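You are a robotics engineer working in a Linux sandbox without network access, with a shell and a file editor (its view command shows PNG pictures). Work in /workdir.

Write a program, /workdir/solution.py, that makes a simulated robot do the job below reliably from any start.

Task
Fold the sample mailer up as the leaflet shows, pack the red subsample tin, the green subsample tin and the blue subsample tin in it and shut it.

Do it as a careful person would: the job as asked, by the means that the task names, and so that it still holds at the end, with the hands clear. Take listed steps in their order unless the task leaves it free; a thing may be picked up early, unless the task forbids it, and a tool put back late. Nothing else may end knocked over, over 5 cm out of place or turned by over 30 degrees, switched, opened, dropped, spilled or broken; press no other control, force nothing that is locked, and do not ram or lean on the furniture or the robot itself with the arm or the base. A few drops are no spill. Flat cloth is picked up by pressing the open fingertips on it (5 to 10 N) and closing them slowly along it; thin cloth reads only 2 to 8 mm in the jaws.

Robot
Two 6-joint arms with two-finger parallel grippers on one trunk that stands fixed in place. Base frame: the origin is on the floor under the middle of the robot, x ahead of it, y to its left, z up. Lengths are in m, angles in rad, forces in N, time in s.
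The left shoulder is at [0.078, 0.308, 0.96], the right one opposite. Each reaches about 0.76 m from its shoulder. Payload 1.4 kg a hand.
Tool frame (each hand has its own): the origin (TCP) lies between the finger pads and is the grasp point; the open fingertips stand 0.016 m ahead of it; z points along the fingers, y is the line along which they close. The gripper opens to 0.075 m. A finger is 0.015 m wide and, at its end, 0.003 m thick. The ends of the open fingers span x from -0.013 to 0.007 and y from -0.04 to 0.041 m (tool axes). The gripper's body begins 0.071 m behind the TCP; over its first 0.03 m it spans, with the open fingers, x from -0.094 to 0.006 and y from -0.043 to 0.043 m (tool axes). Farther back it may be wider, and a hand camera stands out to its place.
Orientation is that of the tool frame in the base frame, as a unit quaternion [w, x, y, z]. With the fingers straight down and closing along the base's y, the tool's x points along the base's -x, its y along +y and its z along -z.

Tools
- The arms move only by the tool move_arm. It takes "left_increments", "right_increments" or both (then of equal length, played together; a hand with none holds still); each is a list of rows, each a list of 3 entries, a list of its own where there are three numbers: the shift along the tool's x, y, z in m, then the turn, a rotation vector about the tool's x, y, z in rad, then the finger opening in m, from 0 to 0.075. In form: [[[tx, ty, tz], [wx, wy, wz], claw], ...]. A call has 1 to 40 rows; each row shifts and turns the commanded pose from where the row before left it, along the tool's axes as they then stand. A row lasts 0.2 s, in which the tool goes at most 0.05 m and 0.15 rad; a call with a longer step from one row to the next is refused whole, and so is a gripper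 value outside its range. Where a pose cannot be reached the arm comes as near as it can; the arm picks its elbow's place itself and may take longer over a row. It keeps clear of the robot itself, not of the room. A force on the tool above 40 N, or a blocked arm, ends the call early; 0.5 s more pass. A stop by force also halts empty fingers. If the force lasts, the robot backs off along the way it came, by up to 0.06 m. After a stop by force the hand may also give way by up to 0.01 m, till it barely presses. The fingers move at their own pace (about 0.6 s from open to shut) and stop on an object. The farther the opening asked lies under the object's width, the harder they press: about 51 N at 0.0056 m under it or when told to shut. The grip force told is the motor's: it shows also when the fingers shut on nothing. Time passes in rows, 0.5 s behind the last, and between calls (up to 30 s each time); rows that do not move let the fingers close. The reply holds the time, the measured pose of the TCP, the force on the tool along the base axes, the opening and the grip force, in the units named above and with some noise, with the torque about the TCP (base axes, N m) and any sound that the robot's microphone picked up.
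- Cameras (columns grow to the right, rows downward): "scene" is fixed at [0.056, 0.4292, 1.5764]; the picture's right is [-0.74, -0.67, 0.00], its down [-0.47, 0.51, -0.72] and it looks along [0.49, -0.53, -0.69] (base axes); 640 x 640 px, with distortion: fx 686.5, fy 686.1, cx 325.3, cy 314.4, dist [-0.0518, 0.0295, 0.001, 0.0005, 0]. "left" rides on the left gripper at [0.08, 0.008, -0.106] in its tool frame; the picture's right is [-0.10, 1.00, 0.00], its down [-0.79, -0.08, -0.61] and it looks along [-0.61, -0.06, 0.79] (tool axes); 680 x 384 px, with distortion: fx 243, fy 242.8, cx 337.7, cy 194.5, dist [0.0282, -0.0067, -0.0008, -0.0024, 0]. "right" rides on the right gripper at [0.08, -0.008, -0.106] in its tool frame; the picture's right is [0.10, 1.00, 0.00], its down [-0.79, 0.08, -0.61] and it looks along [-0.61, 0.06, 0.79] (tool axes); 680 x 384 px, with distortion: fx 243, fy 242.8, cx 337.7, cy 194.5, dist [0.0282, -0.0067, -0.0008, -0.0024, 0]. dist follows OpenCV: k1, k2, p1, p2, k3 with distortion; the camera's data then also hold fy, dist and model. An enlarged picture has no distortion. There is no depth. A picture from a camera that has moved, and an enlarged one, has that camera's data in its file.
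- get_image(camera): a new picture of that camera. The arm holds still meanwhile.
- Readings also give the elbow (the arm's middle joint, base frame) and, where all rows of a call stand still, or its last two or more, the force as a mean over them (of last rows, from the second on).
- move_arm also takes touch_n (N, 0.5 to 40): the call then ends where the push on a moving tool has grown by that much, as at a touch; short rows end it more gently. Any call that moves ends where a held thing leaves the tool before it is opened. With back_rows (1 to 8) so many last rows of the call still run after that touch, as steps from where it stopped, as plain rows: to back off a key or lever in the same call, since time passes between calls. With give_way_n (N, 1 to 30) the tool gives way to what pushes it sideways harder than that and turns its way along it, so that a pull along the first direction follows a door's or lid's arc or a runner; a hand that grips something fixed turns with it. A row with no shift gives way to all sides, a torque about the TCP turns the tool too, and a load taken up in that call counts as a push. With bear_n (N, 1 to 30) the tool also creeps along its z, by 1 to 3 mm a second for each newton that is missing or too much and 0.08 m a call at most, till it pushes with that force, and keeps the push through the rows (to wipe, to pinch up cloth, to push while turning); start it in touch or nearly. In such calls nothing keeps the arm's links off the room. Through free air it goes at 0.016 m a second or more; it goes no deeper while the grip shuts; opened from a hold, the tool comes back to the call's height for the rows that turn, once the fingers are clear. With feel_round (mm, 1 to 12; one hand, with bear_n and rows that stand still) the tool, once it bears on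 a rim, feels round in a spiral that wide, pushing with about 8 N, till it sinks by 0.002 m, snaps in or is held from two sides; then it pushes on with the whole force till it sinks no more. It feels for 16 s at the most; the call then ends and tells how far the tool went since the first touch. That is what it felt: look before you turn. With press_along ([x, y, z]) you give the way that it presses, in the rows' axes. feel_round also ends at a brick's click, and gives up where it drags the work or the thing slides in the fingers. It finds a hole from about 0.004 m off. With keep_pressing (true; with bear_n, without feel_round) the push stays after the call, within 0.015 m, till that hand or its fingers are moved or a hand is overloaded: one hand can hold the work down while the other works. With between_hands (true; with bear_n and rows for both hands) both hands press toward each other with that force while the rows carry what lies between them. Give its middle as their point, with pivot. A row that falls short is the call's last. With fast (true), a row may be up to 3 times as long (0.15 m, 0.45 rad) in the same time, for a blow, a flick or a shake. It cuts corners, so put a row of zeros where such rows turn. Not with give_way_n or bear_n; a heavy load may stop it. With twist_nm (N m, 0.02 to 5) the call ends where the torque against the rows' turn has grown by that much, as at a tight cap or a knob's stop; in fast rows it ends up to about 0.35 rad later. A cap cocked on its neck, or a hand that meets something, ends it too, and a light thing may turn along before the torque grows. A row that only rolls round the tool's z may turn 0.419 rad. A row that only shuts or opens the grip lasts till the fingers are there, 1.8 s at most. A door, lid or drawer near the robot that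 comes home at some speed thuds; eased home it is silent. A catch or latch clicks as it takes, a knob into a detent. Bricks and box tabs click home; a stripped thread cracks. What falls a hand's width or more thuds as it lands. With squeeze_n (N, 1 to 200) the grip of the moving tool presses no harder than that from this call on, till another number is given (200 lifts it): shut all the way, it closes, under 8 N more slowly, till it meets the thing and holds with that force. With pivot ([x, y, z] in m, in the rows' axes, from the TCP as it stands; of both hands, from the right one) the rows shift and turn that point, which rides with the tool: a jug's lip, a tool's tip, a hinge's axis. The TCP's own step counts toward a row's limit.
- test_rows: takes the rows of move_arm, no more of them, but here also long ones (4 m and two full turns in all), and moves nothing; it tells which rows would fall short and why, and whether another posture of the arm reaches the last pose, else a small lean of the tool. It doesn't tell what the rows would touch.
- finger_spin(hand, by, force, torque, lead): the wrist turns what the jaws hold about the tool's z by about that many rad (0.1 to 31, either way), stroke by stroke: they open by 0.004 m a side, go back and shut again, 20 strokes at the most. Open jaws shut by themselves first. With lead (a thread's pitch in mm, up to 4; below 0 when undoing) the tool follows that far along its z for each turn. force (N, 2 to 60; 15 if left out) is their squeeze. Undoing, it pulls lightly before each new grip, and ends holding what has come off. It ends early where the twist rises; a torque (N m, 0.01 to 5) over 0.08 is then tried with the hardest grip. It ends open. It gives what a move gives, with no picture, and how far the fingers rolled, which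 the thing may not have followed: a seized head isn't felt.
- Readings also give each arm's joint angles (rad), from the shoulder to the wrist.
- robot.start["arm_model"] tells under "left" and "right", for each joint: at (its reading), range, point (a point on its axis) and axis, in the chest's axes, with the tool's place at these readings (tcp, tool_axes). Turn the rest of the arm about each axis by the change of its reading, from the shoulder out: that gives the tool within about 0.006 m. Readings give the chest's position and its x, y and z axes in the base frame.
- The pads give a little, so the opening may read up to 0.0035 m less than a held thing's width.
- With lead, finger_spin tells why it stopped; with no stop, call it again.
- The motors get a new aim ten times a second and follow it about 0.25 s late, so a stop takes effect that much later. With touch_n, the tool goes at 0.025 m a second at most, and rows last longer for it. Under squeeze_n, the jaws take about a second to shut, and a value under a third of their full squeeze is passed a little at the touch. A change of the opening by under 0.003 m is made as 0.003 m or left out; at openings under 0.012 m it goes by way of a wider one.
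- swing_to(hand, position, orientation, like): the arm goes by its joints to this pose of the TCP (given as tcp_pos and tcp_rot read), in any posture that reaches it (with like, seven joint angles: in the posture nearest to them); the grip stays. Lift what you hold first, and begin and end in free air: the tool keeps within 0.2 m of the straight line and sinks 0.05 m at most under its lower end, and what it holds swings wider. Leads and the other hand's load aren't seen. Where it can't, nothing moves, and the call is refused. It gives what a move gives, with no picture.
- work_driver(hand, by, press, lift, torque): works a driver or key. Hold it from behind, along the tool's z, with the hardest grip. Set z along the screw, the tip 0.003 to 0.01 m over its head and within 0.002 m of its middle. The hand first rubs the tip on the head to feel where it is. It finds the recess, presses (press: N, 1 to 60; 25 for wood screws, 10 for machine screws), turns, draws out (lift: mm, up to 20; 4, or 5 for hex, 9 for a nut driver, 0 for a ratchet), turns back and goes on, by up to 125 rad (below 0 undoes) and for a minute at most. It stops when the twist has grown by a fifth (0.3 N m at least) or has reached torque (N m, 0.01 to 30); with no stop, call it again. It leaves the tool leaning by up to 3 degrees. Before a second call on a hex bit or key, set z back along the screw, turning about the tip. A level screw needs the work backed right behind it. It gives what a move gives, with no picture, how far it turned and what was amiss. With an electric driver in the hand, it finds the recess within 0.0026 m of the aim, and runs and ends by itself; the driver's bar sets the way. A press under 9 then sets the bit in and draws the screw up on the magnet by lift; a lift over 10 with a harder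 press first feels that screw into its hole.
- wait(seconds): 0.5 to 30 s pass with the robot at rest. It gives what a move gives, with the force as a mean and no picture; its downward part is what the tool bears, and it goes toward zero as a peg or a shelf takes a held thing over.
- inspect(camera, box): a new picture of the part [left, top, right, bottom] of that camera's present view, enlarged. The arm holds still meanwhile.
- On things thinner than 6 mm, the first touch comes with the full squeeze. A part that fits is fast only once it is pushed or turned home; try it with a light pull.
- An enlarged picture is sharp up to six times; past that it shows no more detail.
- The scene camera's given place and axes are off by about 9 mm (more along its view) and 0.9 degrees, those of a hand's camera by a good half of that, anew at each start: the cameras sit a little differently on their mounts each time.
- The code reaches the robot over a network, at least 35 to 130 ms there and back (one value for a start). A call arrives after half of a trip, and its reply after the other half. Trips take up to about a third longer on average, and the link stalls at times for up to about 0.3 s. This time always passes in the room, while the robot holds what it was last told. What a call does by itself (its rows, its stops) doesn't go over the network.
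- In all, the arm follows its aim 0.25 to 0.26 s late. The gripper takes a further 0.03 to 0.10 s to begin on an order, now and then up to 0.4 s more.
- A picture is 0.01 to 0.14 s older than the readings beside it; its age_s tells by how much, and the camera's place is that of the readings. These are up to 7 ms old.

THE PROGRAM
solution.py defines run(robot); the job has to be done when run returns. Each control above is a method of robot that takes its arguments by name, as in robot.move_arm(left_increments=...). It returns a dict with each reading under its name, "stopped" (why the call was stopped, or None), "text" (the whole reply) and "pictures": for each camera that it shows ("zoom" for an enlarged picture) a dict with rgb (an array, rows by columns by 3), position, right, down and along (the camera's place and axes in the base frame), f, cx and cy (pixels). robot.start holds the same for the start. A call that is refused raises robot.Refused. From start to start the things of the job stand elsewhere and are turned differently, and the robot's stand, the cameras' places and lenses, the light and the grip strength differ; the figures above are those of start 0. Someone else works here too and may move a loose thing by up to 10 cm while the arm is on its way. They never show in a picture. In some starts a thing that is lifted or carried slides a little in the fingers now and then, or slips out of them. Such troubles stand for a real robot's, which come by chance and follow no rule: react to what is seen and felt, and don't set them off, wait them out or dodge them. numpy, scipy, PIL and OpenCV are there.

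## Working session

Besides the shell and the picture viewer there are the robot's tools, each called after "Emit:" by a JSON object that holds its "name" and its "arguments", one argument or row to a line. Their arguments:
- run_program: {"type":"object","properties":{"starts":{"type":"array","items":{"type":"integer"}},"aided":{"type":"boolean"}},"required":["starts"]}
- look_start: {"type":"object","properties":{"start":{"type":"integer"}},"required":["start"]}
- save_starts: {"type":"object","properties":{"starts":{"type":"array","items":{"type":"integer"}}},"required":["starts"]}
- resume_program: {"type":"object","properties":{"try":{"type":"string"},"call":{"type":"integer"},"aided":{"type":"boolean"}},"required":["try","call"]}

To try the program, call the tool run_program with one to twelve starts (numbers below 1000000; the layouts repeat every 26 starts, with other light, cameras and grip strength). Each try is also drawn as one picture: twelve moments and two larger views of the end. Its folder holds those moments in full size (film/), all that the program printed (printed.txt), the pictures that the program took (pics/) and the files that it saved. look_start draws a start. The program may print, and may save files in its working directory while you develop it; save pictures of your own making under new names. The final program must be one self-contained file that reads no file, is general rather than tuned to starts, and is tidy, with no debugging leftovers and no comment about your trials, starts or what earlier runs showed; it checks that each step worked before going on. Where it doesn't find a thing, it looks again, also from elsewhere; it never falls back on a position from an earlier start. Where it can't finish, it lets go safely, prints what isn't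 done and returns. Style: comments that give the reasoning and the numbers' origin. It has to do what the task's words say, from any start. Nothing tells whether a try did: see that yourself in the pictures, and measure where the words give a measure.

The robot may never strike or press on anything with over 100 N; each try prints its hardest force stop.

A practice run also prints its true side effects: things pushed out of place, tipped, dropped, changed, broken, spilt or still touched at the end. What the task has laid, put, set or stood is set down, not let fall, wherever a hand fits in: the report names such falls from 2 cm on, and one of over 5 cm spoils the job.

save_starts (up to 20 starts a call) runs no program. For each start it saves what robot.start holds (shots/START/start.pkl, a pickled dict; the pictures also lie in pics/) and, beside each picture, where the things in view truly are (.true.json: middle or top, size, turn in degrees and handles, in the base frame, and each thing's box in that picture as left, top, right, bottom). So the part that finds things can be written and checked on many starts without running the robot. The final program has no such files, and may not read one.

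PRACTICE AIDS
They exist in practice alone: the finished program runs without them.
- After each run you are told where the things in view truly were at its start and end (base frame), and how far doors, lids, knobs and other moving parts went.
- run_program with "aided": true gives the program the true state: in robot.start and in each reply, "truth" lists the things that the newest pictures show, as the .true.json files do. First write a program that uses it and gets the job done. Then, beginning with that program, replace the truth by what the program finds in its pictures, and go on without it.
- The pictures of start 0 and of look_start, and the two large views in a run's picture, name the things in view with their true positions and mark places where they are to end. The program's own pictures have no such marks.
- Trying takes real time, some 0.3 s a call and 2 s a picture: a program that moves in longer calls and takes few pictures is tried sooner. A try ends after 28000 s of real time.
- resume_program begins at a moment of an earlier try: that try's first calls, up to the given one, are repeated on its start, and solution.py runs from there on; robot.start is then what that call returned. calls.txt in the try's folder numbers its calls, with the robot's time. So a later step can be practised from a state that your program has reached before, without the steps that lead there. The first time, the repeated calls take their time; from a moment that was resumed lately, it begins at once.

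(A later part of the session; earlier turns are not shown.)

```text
truly, parts that move: sample mailer right front ear turns from 90 (shut) to 0 (open) degrees: -0 at the start, -0 to 138.5 on the way, 89.5 at the end; sample mailer front wall turns from 90 (shut) to 0 (open) degrees: 0 at the start, 0 to 105.1 on the way, 89.2 at the end; sample mailer right outer wall turns from 90 (shut) to 0 (open) degrees: -0 at the start, -0.1 to 90.5 on the way, 89.7 at the end; sample mailer right wall top turns from 90 (shut) to 0 (open) degrees: -0 at the start, -0.7 to 79.7 on the way, 76.4 at the end; sample mailer right inner wall turns from 90 (shut) to 0 (open) degrees: -0 at the start, -0 to 114.7 on the way, 102.6 at the end; sample mailer right back ear turns from 90 (shut) to 0 (open) degrees: 0 at the start, -73.1 to 141.7 on the way, 89.5 at the end; sample mailer left front ear turns from 90 (shut) to 0 (open) degrees: -0 at the start, -0 to 134.6 on the way, 89.4 at the end; sample mailer back wall turns from 90 (shut) to 0 (open) degrees: -0 at the start, -0.1 to 161 on the way, 91.2 at the end

start 40: the program ran to its end; ended at 1344 s after 785 calls; force stops 1, the hardest at 40 N; side effects: none; picture: runs/128_start40/film.png
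truly, at the start (base frame, m): sample mailer middle [0.415, -0.036, 0.741], turned -94.0 degrees; subsample tin middle [0.647, 0.247, 0.749], turned -32.0 degrees; sample mailer inside top [0.419, -0.037, 0.743], turned -94.0 degrees; subsample tin middle [0.669, 0.095, 0.749], turned 157.0 degrees; subsample tin middle [0.541, -0.316, 0.749], turned -140.0 degrees; sample mailer right front ear middle [0.329, -0.143, 0.741], turned to -0.0 degrees (shut 90.0, open 0.0); sample mailer left front ear middle [0.344, 0.081, 0.741], turned to -0.0 degrees (shut 90.0, open 0.0); sample mailer front wall middle [0.335, -0.031, 0.741], turned to -0.0 degrees (shut 90.0, open 0.0); sample mailer right outer wall middle [0.407, -0.158, 0.741], turned to -0.0 degrees (shut 90.0, open 0.0); sample mailer left wall top middle [0.426, 0.118, 0.741], turned to -0.0 degrees (shut 90.0, open 0.0); sample mailer left inner wall middle [0.428, 0.15, 0.741], turned to -0.0 degrees (shut 90.0, open 0.0); sample mailer left outer wall middle [0.423, 0.086, 0.741], turned to -0.0 degrees (shut 90.0, open 0.0); sample mailer right wall top middle [0.405, -0.191, 0.741], turned to -0.0 degrees (shut 90.0, open 0.0); sample mailer right inner wall middle [0.402, -0.222, 0.741], turned to -0.0 degrees (shut 90.0, open 0.0); sample mailer right back ear middle [0.486, -0.154, 0.741], turned to 0.0 degrees (shut 90.0, open 0.0); sample mailer left back ear middle [0.502, 0.071, 0.741], turned to 0.0 degrees (shut 90.0, open 0.0)
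truly, at the end (base frame, m): sample mailer middle [0.408, -0.035, 0.741], turned -96.0 degrees; subsample tin middle [0.408, -0.033, 0.752], turned -123.0 degrees; sample mailer inside top [0.412, -0.035, 0.743], turned -96.0 degrees; subsample tin middle [0.413, 0.012, 0.752], turned 76.0 degrees; subsample tin middle [0.404, -0.079, 0.752], turned -55.0 degrees; sample mailer right wall top middle [0.399, -0.125, 0.8], turned to 82.2 degrees (shut 90.0, open 0.0); sample mailer left wall top middle [0.417, 0.055, 0.8], turned to 81.5 degrees (shut 90.0, open 0.0); sample mailer right outer wall middle [0.398, -0.128, 0.771], turned to 89.6 degrees (shut 90.0, open 0.0); sample mailer right front ear middle [0.369, -0.122, 0.769], turned to 89.4 degrees (shut 90.0, open 0.0); sample mailer right inner wall middle [0.399, -0.121, 0.772], turned to 97.0 degrees (shut 90.0, open 0.0); sample mailer right lid wing middle [0.401, -0.115, 0.776], turned to 93.4 degrees (shut 90.0, open 0.0); sample mailer left front ear middle [0.388, 0.058, 0.769], turned to 89.4 degrees (shut 90.0, open 0.0); sample mailer left outer wall middle [0.417, 0.058, 0.771], turned to 89.6 degrees (shut 90.0, open 0.0); sample mailer left inner wall middle [0.416, 0.051, 0.772], turned to 97.7 degrees (shut 90.0, open 0.0); sample mailer left lid wing middle [0.417, 0.045, 0.776], turned to 93.8 degrees (shut 90.0, open 0.0); sample mailer lid middle [0.408, -0.035, 0.797], turned to 91.5 degrees (shut 90.0, open 0.0)
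truly, parts that move: sample mailer right front ear turns from 90 (shut) to 0 (open) degrees: -0 at the start, -0 to 141.3 on the way, 89.4 at the end; sample mailer left front ear turns from 90 (shut) to 0 (open) degrees: -0 at the start, -0 to 141.4 on the way, 89.4 at the end; sample mailer front wall turns from 90 (shut) to 0 (open) degrees: -0 at the start, -0 to 99.3 on the way, 89.3 at the end; sample mailer right outer wall turns from 90 (shut) to 0 (open) degrees: -0 at the start, -0.1 to 90.4 on the way, 89.6 at the end; sample mailer left wall top turns from 90 (shut) to 0 (open) degrees: -0 at the start, -0.6 to 85 on the way, 81.5 at the end; sample mailer left inner wall turns from 90 (shut) to 0 (open) degrees: -0 at the start, -0 to 111.2 on the way, 97.7 at the end; sample mailer left outer wall turns from 90 (shut) to 0 (open) degrees: -0 at the start, -0.2 to 90.5 on the way, 89.6 at the end; sample mailer right wall top turns from 90 (shut) to 0 (open) degrees: -0 at the start, -0.7 to 84.5 on the way, 82.2 at the end

start 41: the program ran to its end; ended at 1307 s after 737 calls; force stops 0; side effects: none; picture: runs/128_start41/film.png
truly, at the start (base frame, m): sample mailer middle [0.427, -0.042, 0.741], turned -97.0 degrees; subsample tin middle [0.498, 0.216, 0.749], turned -120.0 degrees; sample mailer inside top [0.431, -0.042, 0.743], turned -97.0 degrees; subsample tin middle [0.609, 0.157, 0.749], turned -179.0 degrees; subsample tin middle [0.563, -0.313, 0.749], turned -100.0 degrees; sample mailer right front ear middle [0.336, -0.144, 0.741], turned to -0.0 degrees (shut 90.0, open 0.0); sample mailer left front ear middle [0.361, 0.079, 0.741], turned to -0.0 degrees (shut 90.0, open 0.0); sample mailer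 front wall middle [0.347, -0.032, 0.741], turned to 0.0 degrees (shut 90.0, open 0.0); sample mailer right outer wall middle [0.413, -0.163, 0.741], turned to -0.0 degrees (shut 90.0, open 0.0); sample mailer right wall top middle [0.409, -0.195, 0.741], turned to -0.0 degrees (shut 90.0, open 0.0); sample mailer right inner wall middle [0.406, -0.227, 0.741], turned to -0.0 degrees (shut 90.0, open 0.0); sample mailer left wall top middle [0.445, 0.112, 0.741], turned to -0.0 degrees (shut 90.0, open 0.0); sample mailer left outer wall middle [0.441, 0.08, 0.741], turned to -0.0 degrees (shut 90.0, open 0.0); sample mailer left inner wall middle [0.448, 0.144, 0.741], turned to -0.0 degrees (shut 90.0, open 0.0); sample mailer right back ear middle [0.493, -0.162, 0.741], turned to 0.0 degrees (shut 90.0, open 0.0); sample mailer left back ear middle [0.518, 0.061, 0.741], turned to 0.0 degrees (shut 90.0, open 0.0)
truly, at the end (base frame, m): sample mailer middle [0.41, -0.033, 0.741], turned -95.0 degrees; subsample tin middle [0.408, -0.035, 0.752], turned 158.0 degrees; sample mailer inside top [0.414, -0.033, 0.743], turned -95.0 degrees; subsample tin middle [0.412, 0.012, 0.752], turned 101.0 degrees; subsample tin middle [0.403, -0.08, 0.752], turned -17.0 degrees; sample mailer right wall top middle [0.402, -0.123, 0.8], turned to 80.3 degrees (shut 90.0, open 0.0); sample mailer left wall top middle [0.418, 0.057, 0.8], turned to 75.9 degrees (shut 90.0, open 0.0); sample mailer right front ear middle [0.373, -0.12, 0.769], turned to 89.4 degrees (shut 90.0, open 0.0); sample mailer right outer wall middle [0.402, -0.126, 0.771], turned to 89.6 degrees (shut 90.0, open 0.0); sample mailer left front ear middle [0.388, 0.059, 0.769], turned to 89.5 degrees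 (shut 90.0, open 0.0); sample mailer right inner wall middle [0.402, -0.119, 0.772], turned to 98.8 degrees (shut 90.0, open 0.0); sample mailer right lid wing middle [0.404, -0.113, 0.776], turned to 94.3 degrees (shut 90.0, open 0.0); sample mailer left outer wall middle [0.418, 0.06, 0.771], turned to 89.7 degrees (shut 90.0, open 0.0); sample mailer left inner wall middle [0.417, 0.053, 0.773], turned to 103.2 degrees (shut 90.0, open 0.0); sample mailer left lid wing middle [0.418, 0.048, 0.776], turned to 92.2 degrees (shut 90.0, open 0.0); sample mailer lid middle [0.41, -0.033, 0.797], turned to 91.5 degrees (shut 90.0, open 0.0)
truly, parts that move: sample mailer right front ear turns from 90 (shut) to 0 (open) degrees: -0 at the start, -0 to 134.9 on the way, 89.4 at the end; sample mailer left front ear turns from 90 (shut) to 0 (open) degrees: -0 at the start, -0 to 139.1 on the way, 89.5 at the end; sample mailer front wall turns from 90 (shut) to 0 (open) degrees: 0 at the start, 0 to 98.7 on the way, 89.3 at the end; sample mailer right outer wall turns from 90 (shut) to 0 (open) degrees: -0 at the start, -0.1 to 90.4 on the way, 89.6 at the end; sample mailer right wall top turns from 90 (shut) to 0 (open) degrees: -0 at the start, -1.1 to 83.1 on the way, 80.3 at the end; sample mailer right inner wall turns from 90 (shut) to 0 (open) degrees: -0 at the start, -0 to 111.2 on the way, 98.8 at the end; sample mailer left wall top turns from 90 (shut) to 0 (open) degrees: -0 at the start, -0.7 to 79.6 on the way, 75.9 at the end; sample mailer left outer wall turns from 90 (shut) to 0 (open) degrees: -0 at the start, -0.1 to 90.5 on the way, 89.7 at the end

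start 44: the program ran to its end; ended at 1441 s after 851 calls; force stops 0; side effects: none; picture: runs/128_start44/film.png
truly, at the start (base frame, m): sample mailer middle [0.488, -0.065, 0.741], turned 98.0 degrees; subsample tin middle [0.449, 0.197, 0.749], turned -142.0 degrees; sample mailer inside top [0.484, -0.066, 0.743], turned 98.0 degrees; subsample tin middle [0.431, 0.301, 0.749], turned -116.0 degrees; subsample tin middle [0.348, -0.286, 0.749], turned 64.0 degrees; sample mailer right lid wing middle [0.316, 0.016, 0.741], turned to 0.0 degrees (shut 90.0, open 0.0); sample mailer right back ear middle [0.394, 0.036, 0.741], turned to 0.0 degrees (shut 90.0, open 0.0); sample mailer left lid wing middle [0.343, -0.189, 0.741], turned to 0.0 degrees (shut 90.0, open 0.0); sample mailer lid middle [0.33, -0.086, 0.741], turned to -0.0 degrees (shut 90.0, open 0.0); sample mailer tuck flap middle [0.255, -0.096, 0.741], turned to -0.0 degrees (shut 90.0, open 0.0); sample mailer right inner wall middle [0.463, 0.12, 0.741], turned to 0.0 degrees (shut 90.0, open 0.0); sample mailer right wall top middle [0.467, 0.088, 0.741], turned to -0.0 degrees (shut 90.0, open 0.0); sample mailer back wall middle [0.408, -0.076, 0.741], turned to -0.0 degrees (shut 90.0, open 0.0); sample mailer left back ear middle [0.424, -0.187, 0.741], turned to 0.0 degrees (shut 90.0, open 0.0); sample mailer right outer wall middle [0.471, 0.056, 0.741], turned to -0.0 degrees (shut 90.0, open 0.0); sample mailer left outer wall middle [0.504, -0.186, 0.741], turned to -0.0 degrees (shut 90.0, open 0.0)
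truly, at the end (base frame, m): sample mailer middle [0.42, -0.033, 0.741], turned -95.0 degrees; subsample tin middle [0.415, -0.034, 0.752], turned 146.0 degrees; sample mailer inside top [0.424, -0.034, 0.743], turned -95.0 degrees; subsample tin middle [0.422, 0.012, 0.752], turned 148.0 degrees; subsample tin middle [0.414, -0.078, 0.752], turned 152.0 degrees; sample mailer right wall top middle [0.412, -0.123, 0.8], turned to 81.5 degrees (shut 90.0, open 0.0); sample mailer left wall top middle [0.428, 0.057, 0.8], turned to 82.8 degrees (shut 90.0, open 0.0); sample mailer right outer wall middle [0.411, -0.126, 0.771], turned to 89.6 degrees (shut 90.0, open 0.0); sample mailer right front ear middle [0.382, -0.12, 0.769], turned to 89.4 degrees (shut 90.0, open 0.0); sample mailer right inner wall middle [0.412, -0.119, 0.772], turned to 97.8 degrees (shut 90.0, open 0.0); sample mailer right lid wing middle [0.414, -0.113, 0.776], turned to 94.7 degrees (shut 90.0, open 0.0); sample mailer left front ear middle [0.399, 0.059, 0.769], turned to 89.4 degrees (shut 90.0, open 0.0); sample mailer left outer wall middle [0.428, 0.06, 0.771], turned to 89.6 degrees (shut 90.0, open 0.0); sample mailer left inner wall middle [0.428, 0.053, 0.772], turned to 96.4 degrees (shut 90.0, open 0.0); sample mailer left lid wing middle [0.428, 0.047, 0.776], turned to 94.7 degrees (shut 90.0, open 0.0); sample mailer lid middle [0.42, -0.033, 0.797], turned to 91.5 degrees (shut 90.0, open 0.0)
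truly, parts that move: sample mailer right lid wing turns from 90 (shut) to 0 (open) degrees: 0 at the start, -23.4 to 162.5 on the way, 94.7 at the end; sample mailer right back ear turns from 90 (shut) to 0 (open) degrees: 0 at the start, -74 to 129.9 on the way, 89.5 at the end; sample mailer left lid wing turns from 90 (shut) to 0 (open) degrees: 0 at the start, -0.1 to 161.4 on the way, 94.7 at the end; sample mailer lid turns from 90 (shut) to 0 (open) degrees: -0 at the start, -45.9 to 91.5 on the way, 91.5 at the end; sample mailer tuck flap turns from 90 (shut) to 0 (open) degrees: -0 at the start, -0 to 122.9 on the way, 88.1 at the end; sample mailer right inner wall turns from 90 (shut) to 0 (open) degrees: 0 at the start, 0 to 101.2 on the way, 97.8 at the end; sample mailer right wall top turns from 90 (shut) to 0 (open) degrees: -0 at the start, -0.5 to 98.5 on the way, 81.5 at the end; sample mailer back wall turns from 90 (shut) to 0 (open) degrees: -0 at the start, -0.1 to 161.3 on the way, 91.2 at the end

start 45: the program ran to its end; ended at 1469 s after 818 calls; force stops 2, the hardest at 40 N; side effects: none; picture: runs/128_start45/film.png
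truly, at the start (base frame, m): sample mailer middle [0.465, -0.161, 0.741], turned 171.0 degrees; subsample tin middle [0.623, 0.161, 0.749], turned -120.0 degrees; sample mailer inside top [0.465, -0.165, 0.743], turned 171.0 degrees; subsample tin middle [0.399, 0.238, 0.749], turned 63.0 degrees; subsample tin middle [0.631, -0.433, 0.749], turned 163.0 degrees; sample mailer right back ear middle [0.342, -0.223, 0.741], turned to 0.0 degrees (shut 90.0, open 0.0); sample mailer right lid wing middle [0.339, -0.304, 0.741], turned to 0.0 degrees (shut 90.0, open 0.0); sample mailer right outer wall middle [0.344, -0.143, 0.741], turned to -0.0 degrees (shut 90.0, open 0.0); sample mailer right wall top middle [0.312, -0.138, 0.741], turned to -0.0 degrees (shut 90.0, open 0.0); sample mailer right inner wall middle [0.281, -0.134, 0.741], turned to -0.0 degrees (shut 90.0, open 0.0); sample mailer right front ear middle [0.366, -0.066, 0.741], turned to -0.0 degrees (shut 90.0, open 0.0); sample mailer back wall middle [0.453, -0.241, 0.741], turned to -0.0 degrees (shut 90.0, open 0.0); sample mailer lid middle [0.441, -0.319, 0.741], turned to -0.0 degrees (shut 90.0, open 0.0); sample mailer front wall middle [0.477, -0.082, 0.741], turned to 0.0 degrees (shut 90.0, open 0.0); sample mailer tuck flap middle [0.43, -0.393, 0.741], turned to -0.0 degrees (shut 90.0, open 0.0); sample mailer left back ear middle [0.565, -0.256, 0.741], turned to 0.0 degrees (shut 90.0, open 0.0)
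truly, at the end (base frame, m): sample mailer middle [0.412, -0.032, 0.741], turned -95.0 degrees; subsample tin middle [0.415, -0.033, 0.752], turned 157.0 degrees; sample mailer inside top [0.416, -0.033, 0.743], turned -95.0 degrees; subsample tin middle [0.413, 0.015, 0.752], turned -18.0 degrees; subsample tin middle [0.405, -0.076, 0.752], turned -103.0 degrees; sample mailer right wall top middle [0.404, -0.122, 0.8], turned to 80.3 degrees (shut 90.0, open 0.0); sample mailer left wall top middle [0.419, 0.058, 0.8], turned to 79.4 degrees (shut 90.0, open 0.0); sample mailer right front ear middle [0.375, -0.12, 0.769], turned to 89.4 degrees (shut 90.0, open 0.0); sample mailer right outer wall middle [0.404, -0.125, 0.771], turned to 89.6 degrees (shut 90.0, open 0.0); sample mailer left front ear middle [0.39, 0.06, 0.769], turned to 89.4 degrees (shut 90.0, open 0.0); sample mailer right inner wall middle [0.405, -0.118, 0.772], turned to 98.9 degrees (shut 90.0, open 0.0); sample mailer right lid wing middle [0.406, -0.112, 0.776], turned to 95.8 degrees (shut 90.0, open 0.0); sample mailer left outer wall middle [0.42, 0.061, 0.771], turned to 89.6 degrees (shut 90.0, open 0.0); sample mailer right back ear middle [0.433, -0.124, 0.769], turned to 89.5 degrees (shut 90.0, open 0.0); sample mailer left inner wall middle [0.419, 0.054, 0.773], turned to 99.8 degrees (shut 90.0, open 0.0); sample mailer left lid wing middle [0.42, 0.048, 0.776], turned to 94.2 degrees (shut 90.0, open 0.0)
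truly, parts that move: sample mailer right back ear turns from 90 (shut) to 0 (open) degrees: 0 at the start, -74.8 to 134.8 on the way, 89.5 at the end; sample mailer right lid wing turns from 90 (shut) to 0 (open) degrees: 0 at the start, -23.1 to 162.4 on the way, 95.8 at the end; sample mailer right outer wall turns from 90 (shut) to 0 (open) degrees: -0 at the start, -0.2 to 90.5 on the way, 89.6 at the end; sample mailer right wall top turns from 90 (shut) to 0 (open) degrees: -0 at the start, -0.6 to 84.6 on the way, 80.3 at the end; sample mailer right inner wall turns from 90 (shut) to 0 (open) degrees: -0 at the start, -0 to 104.9 on the way, 98.9 at the end; sample mailer right front ear turns from 90 (shut) to 0 (open) degrees: -0 at the start, -0.1 to 143.4 on the way, 89.4 at the end; sample mailer back wall turns from 90 (shut) to 0 (open) degrees: -0 at the start, -0.1 to 161.5 on the way, 91.2 at the end; sample mailer lid turns from 90 (shut) to 0 (open) degrees: -0 at the start, -47.1 to 91.5 on the way, 91.5 at the end

start 47: the program ran to its end; ended at 1356 s after 768 calls; force stops 0; side effects: none; picture: runs/128_start47/film.png
truly, at the start (base frame, m): sample mailer middle [0.449, -0.048, 0.741], turned -97.0 degrees; subsample tin middle [0.63, 0.125, 0.749], turned -172.0 degrees; sample mailer inside top [0.453, -0.048, 0.743], turned -97.0 degrees; subsample tin middle [0.398, 0.201, 0.749], turned 90.0 degrees; subsample tin middle [0.349, -0.309, 0.749], turned 167.0 degrees; sample mailer right front ear middle [0.357, -0.15, 0.741], turned to -0.0 degrees (shut 90.0, open 0.0); sample mailer right inner wall middle [0.427, -0.233, 0.741], turned to -0.0 degrees (shut 90.0, open 0.0); sample mailer right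 wall top middle [0.43, -0.202, 0.741], turned to -0.0 degrees (shut 90.0, open 0.0); sample mailer right outer wall middle [0.434, -0.169, 0.741], turned to -0.0 degrees (shut 90.0, open 0.0); sample mailer left front ear middle [0.384, 0.073, 0.741], turned to -0.0 degrees (shut 90.0, open 0.0); sample mailer left inner wall middle [0.471, 0.137, 0.741], turned to -0.0 degrees (shut 90.0, open 0.0); sample mailer left wall top middle [0.467, 0.106, 0.741], turned to -0.0 degrees (shut 90.0, open 0.0); sample mailer left outer wall middle [0.463, 0.074, 0.741], turned to -0.0 degrees (shut 90.0, open 0.0); sample mailer front wall middle [0.369, -0.038, 0.741], turned to 0.0 degrees (shut 90.0, open 0.0); sample mailer right back ear middle [0.514, -0.169, 0.741], turned to 0.0 degrees (shut 90.0, open 0.0); sample mailer left back ear middle [0.541, 0.055, 0.741], turned to 0.0 degrees (shut 90.0, open 0.0)
truly, at the end (base frame, m): sample mailer middle [0.421, -0.031, 0.741], turned -94.0 degrees; subsample tin middle [0.415, -0.032, 0.752], turned 116.0 degrees; sample mailer inside top [0.425, -0.031, 0.743], turned -94.0 degrees; subsample tin middle [0.419, 0.017, 0.752], turned 19.0 degrees; subsample tin middle [0.42, -0.078, 0.752], turned -104.0 degrees; sample mailer right wall top middle [0.415, -0.121, 0.8], turned to 77.4 degrees (shut 90.0, open 0.0); sample mailer left wall top middle [0.428, 0.059, 0.8], turned to 85.8 degrees (shut 90.0, open 0.0); sample mailer right outer wall middle [0.415, -0.124, 0.771], turned to 89.7 degrees (shut 90.0, open 0.0); sample mailer left front ear middle [0.399, 0.061, 0.769], turned to 89.4 degrees (shut 90.0, open 0.0); sample mailer right front ear middle [0.385, -0.119, 0.769], turned to 89.5 degrees (shut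 90.0, open 0.0); sample mailer right inner wall middle [0.415, -0.117, 0.773], turned to 101.7 degrees (shut 90.0, open 0.0); sample mailer left outer wall middle [0.428, 0.062, 0.771], turned to 89.5 degrees (shut 90.0, open 0.0); sample mailer right lid wing middle [0.417, -0.111, 0.776], turned to 94.8 degrees (shut 90.0, open 0.0); sample mailer left inner wall middle [0.428, 0.055, 0.772], turned to 93.5 degrees (shut 90.0, open 0.0); sample mailer left lid wing middle [0.428, 0.049, 0.776], turned to 94.7 degrees (shut 90.0, open 0.0); sample mailer lid middle [0.422, -0.031, 0.797], turned to 91.5 degrees (shut 90.0, open 0.0)
truly, parts that move: sample mailer right front ear turns from 90 (shut) to 0 (open) degrees: -0 at the start, -0 to 137.9 on the way, 89.5 at the end; sample mailer right inner wall turns from 90 (shut) to 0 (open) degrees: -0 at the start, -0 to 114.5 on the way, 101.7 at the end; sample mailer right wall top turns from 90 (shut) to 0 (open) degrees: -0 at the start, -0.7 to 81.3 on the way, 77.4 at the end; sample mailer right outer wall turns from 90 (shut) to 0 (open) degrees: -0 at the start, -0.2 to 90.4 on the way, 89.7 at the end; sample mailer left front ear turns from 90 (shut) to 0 (open) degrees: -0 at the start, -0 to 138.8 on the way, 89.4 at the end; sample mailer left inner wall turns from 90 (shut) to 0 (open) degrees: -0 at the start, -0 to 112 on the way, 93.5 at the end; sample mailer left wall top turns from 90 (shut) to 0 (open) degrees: -0 at the start, -0.9 to 98.1 on the way, 85.8 at the end; sample mailer left outer wall turns from 90 (shut) to 0 (open) degrees: -0 at the start, -0.1 to 90.5 on the way, 89.5 at the end

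start 48: the program ran to its end; ended at 1328 s after 774 calls; force stops 0; side effects: none; picture: runs/128_start48/film.png
truly, at the start (base frame, m): sample mailer middle [0.363, -0.067, 0.741], turned -100.0 degrees; subsample tin middle [0.536, 0.131, 0.749], turned 132.0 degrees; sample mailer inside top [0.367, -0.068, 0.743], turned -100.0 degrees; subsample tin middle [0.425, 0.221, 0.749], turned 113.0 degrees; subsample tin middle [0.338, -0.47, 0.749], turned -102.0 degrees; sample mailer left front ear middle [0.304, 0.057, 0.741], turned to -0.0 degrees (shut 90.0, open 0.0); sample mailer left outer wall middle [0.383, 0.053, 0.741], turned to -0.0 degrees (shut 90.0, open 0.0); sample mailer left wall top middle [0.389, 0.085, 0.741], turned to -0.0 degrees (shut 90.0, open 0.0); sample mailer left inner wall middle [0.394, 0.116, 0.741], turned to -0.0 degrees (shut 90.0, open 0.0); sample mailer right wall top middle [0.337, -0.22, 0.741], turned to -0.0 degrees (shut 90.0, open 0.0); sample mailer front wall middle [0.284, -0.054, 0.741], turned to 0.0 degrees (shut 90.0, open 0.0); sample mailer right outer wall middle [0.342, -0.188, 0.741], turned to -0.0 degrees (shut 90.0, open 0.0); sample mailer right inner wall middle [0.331, -0.251, 0.741], turned to -0.0 degrees (shut 90.0, open 0.0); sample mailer left back ear middle [0.46, 0.03, 0.741], turned to 0.0 degrees (shut 90.0, open 0.0); sample mailer right front ear middle [0.266, -0.165, 0.741], turned to -0.0 degrees (shut 90.0, open 0.0); sample mailer right back ear middle [0.422, -0.192, 0.741], turned to 0.0 degrees (shut 90.0, open 0.0)
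truly, at the end (base frame, m): sample mailer middle [0.407, -0.034, 0.741], turned -94.0 degrees; subsample tin middle [0.408, -0.036, 0.752], turned 57.0 degrees; sample mailer inside top [0.411, -0.034, 0.743], turned -94.0 degrees; subsample tin middle [0.414, 0.013, 0.752], turned 33.0 degrees; subsample tin middle [0.398, -0.086, 0.752], turned 12.0 degrees; sample mailer right wall top middle [0.401, -0.124, 0.8], turned to 76.3 degrees (shut 90.0, open 0.0); sample mailer left wall top middle [0.413, 0.056, 0.8], turned to 77.9 degrees (shut 90.0, open 0.0); sample mailer right front ear middle [0.372, -0.122, 0.769], turned to 89.5 degrees (shut 90.0, open 0.0); sample mailer right outer wall middle [0.401, -0.127, 0.771], turned to 89.7 degrees (shut 90.0, open 0.0); sample mailer right inner wall middle [0.402, -0.12, 0.773], turned to 102.8 degrees (shut 90.0, open 0.0); sample mailer left front ear middle [0.383, 0.058, 0.769], turned to 89.5 degrees (shut 90.0, open 0.0); sample mailer right lid wing middle [0.403, -0.114, 0.776], turned to 94.8 degrees (shut 90.0, open 0.0); sample mailer left outer wall middle [0.413, 0.06, 0.771], turned to 89.6 degrees (shut 90.0, open 0.0); sample mailer left inner wall middle [0.412, 0.052, 0.773], turned to 101.2 degrees (shut 90.0, open 0.0); sample mailer left lid wing middle [0.413, 0.046, 0.776], turned to 94.6 degrees (shut 90.0, open 0.0); sample mailer lid middle [0.407, -0.034, 0.797], turned to 91.5 degrees (shut 90.0, open 0.0)
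truly, parts that move: sample mailer left front ear turns from 90 (shut) to 0 (open) degrees: -0 at the start, -0 to 132.5 on the way, 89.5 at the end; sample mailer left outer wall turns from 90 (shut) to 0 (open) degrees: -0 at the start, -0.2 to 90.5 on the way, 89.6 at the end; sample mailer left wall top turns from 90 (shut) to 0 (open) degrees: -0 at the start, -0.7 to 80.7 on the way, 77.9 at the end; sample mailer left inner wall turns from 90 (shut) to 0 (open) degrees: -0 at the start, -0 to 113.3 on the way, 101.2 at the end; sample mailer right wall top turns from 90 (shut) to 0 (open) degrees: -0 at the start, -0.8 to 79.7 on the way, 76.3 at the end; sample mailer front wall turns from 90 (shut) to 0 (open) degrees: 0 at the start, 0 to 100.7 on the way, 89.3 at the end; sample mailer right outer wall turns from 90 (shut) to 0 (open) degrees: -0 at the start, -0.1 to 90.4 on the way, 89.7 at the end; sample mailer right inner wall turns from 90 (shut) to 0 (open) degrees: -0 at the start, -0 to 115.9 on the way, 102.8 at the end

start 49: the program ran to its end; ended at 1331 s after 760 calls; force stops 0; side effects: none; picture: runs/128_start49/film.png
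truly, at the start (base frame, m): sample mailer middle [0.345, -0.116, 0.741], turned -89.0 degrees; subsample tin middle [0.502, 0.297, 0.749], turned 174.0 degrees; sample mailer inside top [0.349, -0.116, 0.743], turned -89.0 degrees; subsample tin middle [0.313, 0.217, 0.749], turned -131.0 degrees; subsample tin middle [0.467, -0.365, 0.749], turned -11.0 degrees; sample mailer left inner wall middle [0.341, 0.07, 0.741], turned to -0.0 degrees (shut 90.0, open 0.0); sample mailer front wall middle [0.265, -0.118, 0.741], turned to 0.0 degrees (shut 90.0, open 0.0); sample mailer left wall top middle [0.342, 0.038, 0.741], turned to -0.0 degrees (shut 90.0, open 0.0); sample mailer left outer wall middle [0.343, 0.006, 0.741], turned to -0.0 degrees (shut 90.0, open 0.0); sample mailer left front ear middle [0.264, -0.006, 0.741], turned to -0.0 degrees (shut 90.0, open 0.0); sample mailer right front ear middle [0.269, -0.231, 0.741], turned to -0.0 degrees (shut 90.0, open 0.0); sample mailer back wall middle [0.426, -0.115, 0.741], turned to -0.0 degrees (shut 90.0, open 0.0); sample mailer right outer wall middle [0.348, -0.239, 0.741], turned to -0.0 degrees (shut 90.0, open 0.0); sample mailer left back ear middle [0.422, -0.002, 0.741], turned to 0.0 degrees (shut 90.0, open 0.0); sample mailer right wall top middle [0.349, -0.271, 0.741], turned to -0.0 degrees (shut 90.0, open 0.0); sample mailer right back ear middle [0.427, -0.227, 0.741], turned to 0.0 degrees (shut 90.0, open 0.0)
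truly, at the end (base frame, m): sample mailer middle [0.402, -0.039, 0.741], turned -96.0 degrees; subsample tin middle [0.398, -0.038, 0.752], turned 77.0 degrees; sample mailer inside top [0.406, -0.039, 0.743], turned -96.0 degrees; subsample tin middle [0.409, 0.008, 0.752], turned 150.0 degrees; subsample tin middle [0.398, -0.085, 0.752], turned 80.0 degrees; sample mailer right wall top middle [0.393, -0.128, 0.8], turned to 79.4 degrees (shut 90.0, open 0.0); sample mailer left wall top middle [0.412, 0.051, 0.8], turned to 83.1 degrees (shut 90.0, open 0.0); sample mailer right outer wall middle [0.392, -0.132, 0.771], turned to 89.6 degrees (shut 90.0, open 0.0); sample mailer right front ear middle [0.363, -0.125, 0.769], turned to 89.4 degrees (shut 90.0, open 0.0); sample mailer right inner wall middle [0.393, -0.125, 0.773], turned to 99.7 degrees (shut 90.0, open 0.0); sample mailer right lid wing middle [0.395, -0.119, 0.776], turned to 93.8 degrees (shut 90.0, open 0.0); sample mailer left front ear middle [0.383, 0.054, 0.769], turned to 89.4 degrees (shut 90.0, open 0.0); sample mailer left outer wall middle [0.412, 0.054, 0.771], turned to 89.6 degrees (shut 90.0, open 0.0); sample mailer left inner wall middle [0.411, 0.047, 0.772], turned to 96.1 degrees (shut 90.0, open 0.0); sample mailer left lid wing middle [0.412, 0.041, 0.776], turned to 94.1 degrees (shut 90.0, open 0.0); sample mailer lid middle [0.403, -0.039, 0.797], turned to 91.5 degrees (shut 90.0, open 0.0)
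truly, parts that move: sample mailer left inner wall turns from 90 (shut) to 0 (open) degrees: -0 at the start, -0 to 111.4 on the way, 96.1 at the end; sample mailer front wall turns from 90 (shut) to 0 (open) degrees: 0 at the start, 0 to 105.3 on the way, 89.3 at the end; sample mailer left wall top turns from 90 (shut) to 0 (open) degrees: -0 at the start, -0.7 to 85.8 on the way, 83.1 at the end; sample mailer left outer wall turns from 90 (shut) to 0 (open) degrees: -0 at the start, -0.2 to 90.5 on the way, 89.6 at the end; sample mailer left front ear turns from 90 (shut) to 0 (open) degrees: -0 at the start, -0 to 139.6 on the way, 89.4 at the end; sample mailer right front ear turns from 90 (shut) to 0 (open) degrees: -0 at the start, -0 to 140.4 on the way, 89.4 at the end; sample mailer back wall turns from 90 (shut) to 0 (open) degrees: -0 at the start, -0.1 to 160.5 on the way, 91.2 at the end; sample mailer right outer wall turns from 90 (shut) to 0 (open) degrees: -0 at the start, -0.1 to 90.5 on the way, 89.6 at the end
```

```bash
cd /workdir; python3 odd.py 128 | cut -c1-300
```

```text
== 128_start31 layout 5
DONE
MB 189 calls 771 pics 175 time 1314 real 1400
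== 128_start34 layout 8
95 slide the blank within reach | 102 M-5,-36,-26 | 109 M-4,-52,-4 | 116 M-3,-13,-1 | 123 M-2,-7,-1 
123 slide the blank within reach | 130 M-2,-4,-0 
181 crease the right side flap | 193 M-0,-4,0 riw=1 
193 crease the right side flap | 205 M0,-4,-0 riw=12 
DONE
MB 195 calls 821 pics 191 time 1388 real 1492
== 128_start37 layout 11
139 crease the back wall | 181 M4,-2,2 fw=8 bw=6 
181 crease the back wall | 224 M5,-2,3 fw=8 bw=34 
413 roll the left inner wall down till it clicks | 436 M7,-2,0 low=91 lwt=85 liw=54 | KEY 445 the left forearm leant 5 N | 450 M8,-2,0 low=89 lwt=94 liw=48 
450 roll the left inner wall down till it clicks | 461 M9,-2,0 low=90 lwt=87 liw=64 | 475 M8,-2,1 bw=89 lfe=89 lbe=89 low=89 lwt=81 liw=98 
DONE
MB 189 calls 813 pics 177 time 1348 real 1510
== 128_start40 layout 14
38 put the red tin aside| STOP 53 row 6 (left hand): the held thing left the to | TROUBLE 53 a tin slipped out of the fingers 0.0 0.0199 put_aside/carry | 59 M4,0,2 | no red 63 0.67| tins(8) r[-24 0] g[-5 -4] b[ 1 -1]
501 pack the red tin | 507 M-4,1,-0 | 522 M-1,2,-0 | STOP 532 row 1 (left hand): force at 40 N (the reading | TROUBLE 532 row 1 (left hand): the force on th pack/set_in/jaws/send | 538 M-6,1,-2 | no green 547 0.78 | tins(13) r[-195 -265] g[-8 -6] b[0 1] @[-10 5]
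551 pack the red tin | 563 M-6,1,-2 | tins(9) r[-2 4] g[-1 1] b[0 0] @[-4 -1]
DONE
MB 196 calls 785 pics 196 time 1344 real 1408
== 128_start41 layout 15
DONE
MB 190 calls 737 pics 171 time 1307 real 1422
== 128_start44 layout 18
101 slide the blank within reach | 108 M-4,56,-166 | 115 M-58,6,-92 | 122 M-22,-48,-9 | 129 M-6,-8,-1 
129 slide the blank within reach | 136 M-1,-0,-0 
254 raise the front wall | 270 M2,-0,2 fw=9 
270 raise the front wall | 286 M2,1,3 fw=9 
DONE
MB 188 calls 851 pics 193 time 1440 real 1513
== 128_start45 layout 19
189 crease the front wall | 199 M-3,-5,-1 fw=4 
199 crease the front wall | STOP 204 row 9 (right hand): force at 40 N (the readin | TROUBLE 204 row 9 (right hand): the force on t pry_front/pry/_logged/move/send | 210 M-2,-2,-1 
210 crease the back wall | STOP 215 row 5 (left hand): force at 40 N (the reading | TROUBLE 215 row 5 (left hand): the force on th crack_back/press_down/_logged/move/send | 221 M-3,-2,-1 
221 crease the back wall | 263 M2,-2,2 fw=10 bw=30 
DONE
MB 193 calls 818 pics 191 time 1468 real 1536
== 128_start47 layout 21
DONE
MB 188 calls 768 pics 176 time 1356 real 1438
== 128_start48 layout 22
77 slide the blank within reach | 84 M9,-6,-1 
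121 slide the blank within reach | 128 M1,0,-0 
164 crease the back wall | 197 M7,-21,7 fw=10 bw=0 
197 crease the back wall | 239 M8,-21,8 fw=13 bw=33 
DONE
MB 188 calls 774 pics 171 time 1328 real 1397
== 128_start49 layout 23
DONE
MB 187 calls 760 pics 169 time 1331 real 1381
```

```bash
cd /workdir && sed -n '/^413/,/^475/p' runs/128_start37/log.txt | cut -c1-250; grep -h -A0 "KEY" runs/12[3-8]*/log.txt | cut -c1-200; sed -n '/def raise_side/,/def bend_lid_back/p' src/e_hands.py
```

```text
413 roll the left inner wall down till it clicks
   436 M7,-2,0 low=91 lwt=85 liw=54 lbe!89  
  KEY 445 the left forearm leant on something, up to 5 N 
   450 M8,-2,0 low=89 lwt=94 liw=48 liw!100  
450 roll the left inner wall down till it clicks
  SOUND 459 click
   461 M9,-2,0 low=90 lwt=87 liw=64 lfe!89 liw!98 lbe!89  
   475 M8,-2,1 bw=89 lfe=89 lbe=89 low=89 lwt=81 liw=98 liw!87  
475 raise the right side wall
  KEY 723 the right wrist leant on something, up to 6 N 
  KEY 724 the right wrist leant on something, up to 5 N 
--
  KEY 725 the right wrist leant on something, up to 5 N 
  KEY 726 the right wrist leant on something, up to 5 N 
--
  KEY 542 the left forearm leant on something, up to 5 N 
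--
  KEY 567 the left forearm leant on something, up to 6 N 
  KEY 568 the left forearm leant on something, up to 4 N 
--
  KEY 445 the left forearm leant on something, up to 5 N 
    def raise_side(self, hand):
        """Hook a finger under a side flap and stand it up; it comes to rest at 47 degrees."""
        mailer, side = self.hold_wall(OTHER[hand]), self.arms[hand].side
        outer, top, inner = (f"{hand} {part}" for part in ("outer", "top", "inner"))
        first, outward = max(mailer.angles[outer], 0), side * mailer.axes[:, 0]
        tipped = mailer.rolled(hand) - mailer.angles[outer]

        def swing(angle, effort=1):
            bent = mailer.folded({outer: angle, top: np.interp(angle - first, (0, 25), (0, 8 * effort)),
                                  inner: np.interp(angle - first, (0, 4, 25), (tipped, tipped + 10, 18 + 7 * effort))})
            push = effort * bent.frame(inner)[0] @ [-side * np.interp(angle, (8, 25), (0.8, -0.3)), 0, 1.2]
            edge = bent.on(inner, side * 213.7, -18, -1.4)
            under = edge + min(0.012, (edge[2] - TABLE - 0.003) / cos(48)) * mailer.hand(0, side * 48)[:, 2]
            on_face = astride(mailer, side, bent.on(inner, side * 197, -18, -1.4), 48,
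                              np.interp(angle, (30, 80), (0, -35)), 0.044, 1, push)
            return astride(mailer, side, under, 48, 0, 0.044, 1, push).toward(on_face, np.interp(angle, (10, 28), (0, 1)))

        under = swing(first, 0)
        before = under.shifted(0.022 * outward)
        self.rig.travel({hand: before.shifted(0.04 * UP)})
        self.rig.move({hand: before.shifted(0.005 * UP)})
        self.rig.settle(hand)
        self.rig.move({hand: [before, under]}, step=0.006)
        self.rig.crank(hand, swing, first, max(28, first + 4), lead=7, most=2)
        self.rig.crank(hand, swing, max(28, first + 4), 92, lead=14, most=2)
        self.robot.wait(seconds=3)
        self.rig.move({hand: [swing(75, 0.5), swing(58, 0), swing(42, 0), swing(42, 0).drawn_back(0.035)]}, step=0.015)
        self.look({outer: 47, top: 3, inner: 16})

    def roll_side(self, hand):
        """Roll the inner wall over the ears into the box, then lever its tab into the slot."""
        mailer, side = self.hold_wall(OTHER[hand]), self.arms[hand].side
        outer, top, inner = (f"{hand} {part}" for part in ("outer", "top", "inner"))

        def roll(total, gap=0):
            # Pushed close to its crease, the inner wall takes the other two panels along before it bends.
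            def at(*values):
                return np.interp(total, (66, 124, 156, 180, 204, 230), values)
            wall, rim = at(47, 92, 92, 91, 90, 89), at(3, 9, 36, 56, 76, 82)
            bent = mailer.folded({outer: wall, top: rim, inner: total - wall - rim})
            push = bent.frame(inner)[0] @ [side * at(0, 0.3, 1.6, 2, 2, 1.4), 0, at(0, 1.5, 3.8, 3.8, 3.6, 2.2)]
            point = bent.on(inner, side * at(170, 170, 170, 171, 173, 186), -18, -1.4 - gap) + 0.002 * UP
            return astride(mailer, side, point, at(48, 44, 28, 18, 16, 8), at(-10, -35, -31, -29, -29, -27),
                           at(0.04, 0.04, 0.04, 0.04, 0.04, 0.038), -1, push)

        clicks = self.rig.clicks
        self.rig.travel({hand: roll(66, 16).drawn_back(0.05)})
        self.rig.move({hand: [roll(66, 16), roll(66, 6)]}, step=0.015)
        for first, last in ((66, 124), (124, 160), (160, 204), (204, 230)):
            self.rig.crank(hand, roll, first, last, lead=24, most=3)
        if self.look({outer: 89, top: 82, inner: 59}, stay=HANDS).angles[outer] > 75:
            self.latch(hand)
        upright = astride(self.mailer, side, self.mailer.at(side * 103.6, -15, 47), 0, -24, 0.0275, 1)
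        # Rolled inward, this wrist is close to the other hand, so it leans back out as the fingers open.
        self.rig.move({hand: self.arms[hand].aim.toward(upright, 0.25).but(opening=0.026, push=(0, 0, 0))}, hold=2, squeeze_n=200)
        self.rig.move({hand: [upright, upright.shifted(0.035 * UP), upright.shifted(mailer.axes @ [side * 0.08, -0.02, 0.06])]}, step=0.02)
        # A loose wall springs back to 50 degrees. One that was upright before has clicked already.
        shut = {outer: 89.5, top: 84, inner: 95.5, f"{hand} front ear": 90, f"{hand} back ear": 90}
        if self.rig.clicks == clicks and mailer.angles[outer] < 85:
            self.look({outer: 70, top: 45, inner: 45})
        elif self.look(shut).angles[outer] > 80:
            self.latched.add(hand)
            self.mailer = self.mailer.folded(shut)

    def latch(self, hand):
        """Clamp the doubled side wall (85.1 to 94.6 mm from the middle, 61 high) and roll it inward till it clicks."""
        mailer, side, clicks = self.mailer, self.arms[hand].side, self.rig.clicks

        def deep(z, opening):
            return astride(mailer, side, mailer.at(side * 94.6, -15, z), 0, -24, opening, 1)

        def rolled(lean):
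            depth = (14 + 9.5 * sin(lean)) / cos(lean)
            width = 9.5 * cos(lean) + depth * sin(lean)
            return astride(mailer, side, mailer.at(side * 85.1, -15, 61 - depth), -lean, -24, width / 1000, -1, -8 * UP).but(opening=0)

        self.rig.move({hand: [deep(36, 0.028), deep(35, 0.016), deep(35, 0.0095).but(opening=0)]}, step=0.002, swing=0.05, hold=3)
        self.rig.move({hand: deep(35, 0.0095).but(opening=0.013)}, hold=1)
        self.rig.move({hand: deep(47, 0.0095).but(opening=0.013)}, step=0.005)
        self.rig.settle(hand)
        self.rig.move({hand: deep(47, 0.0095).but(opening=0)}, hold=6, squeeze_n=30)
        for lean in (14, 19, 24):
            self.rig.move({hand: rolled(lean)}, swing=0.04)
            if self.rig.clicks > clicks:
                return

    # -- the lid

    def bend_lid_back(self, hand):
```

View /workdir/runs/128_start41/film.png

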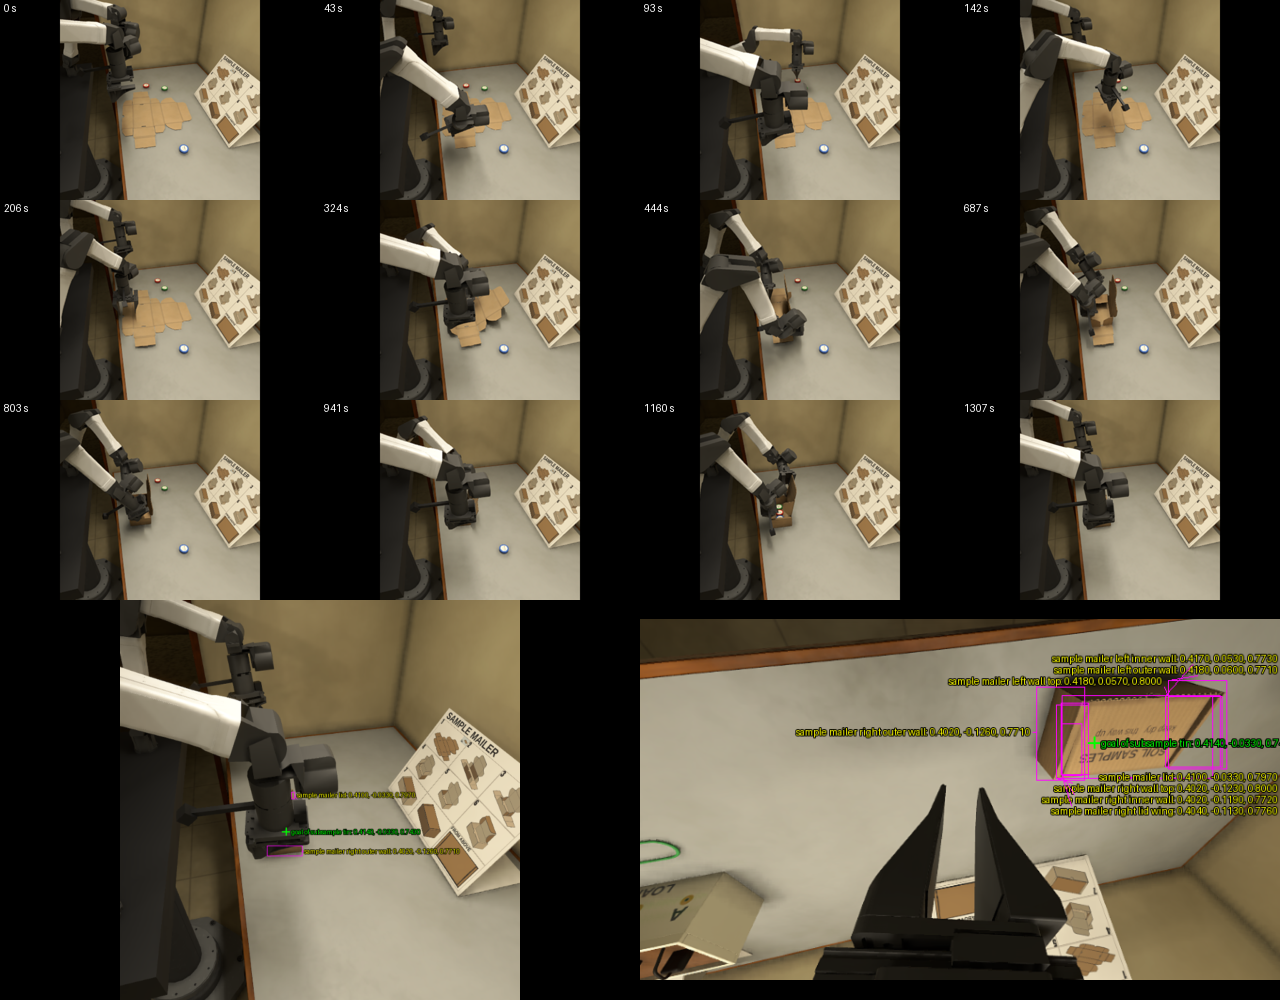

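```bash
cd /workdir && ls v | tr '\n' ' ' | cut -c1-600; echo; for f in $(grep -l "KEY" runs/12[3-8]*/log.txt); do awk -v f=$f '/^[0-9]/{s=$0} /KEY/{print f, s, "|", $2,$4,$5}' $f; done
```

```text
blank.png hand.png leaf.png m.png m0.png m1.png m2.png p.png rect.png 

runs/123_start52/log.txt 718 put the tuck flap inside the front wall | 723 right wrist
runs/123_start52/log.txt 718 put the tuck flap inside the front wall | 724 right wrist
runs/123_start52/log.txt 718 put the tuck flap inside the front wall | 725 right wrist
runs/123_start52/log.txt 718 put the tuck flap inside the front wall | 726 right wrist
runs/125_start43/log.txt 523 roll the left inner wall down till it clicks | 542 left forearm
runs/125_start43/log.txt 547 roll the left inner wall down till it clicks | 567 left forearm
runs/125_start43/log.txt 547 roll the left inner wall down till it clicks | 568 left forearm
runs/128_start37/log.txt 413 roll the left inner wall down till it clicks | 445 left forearm
```

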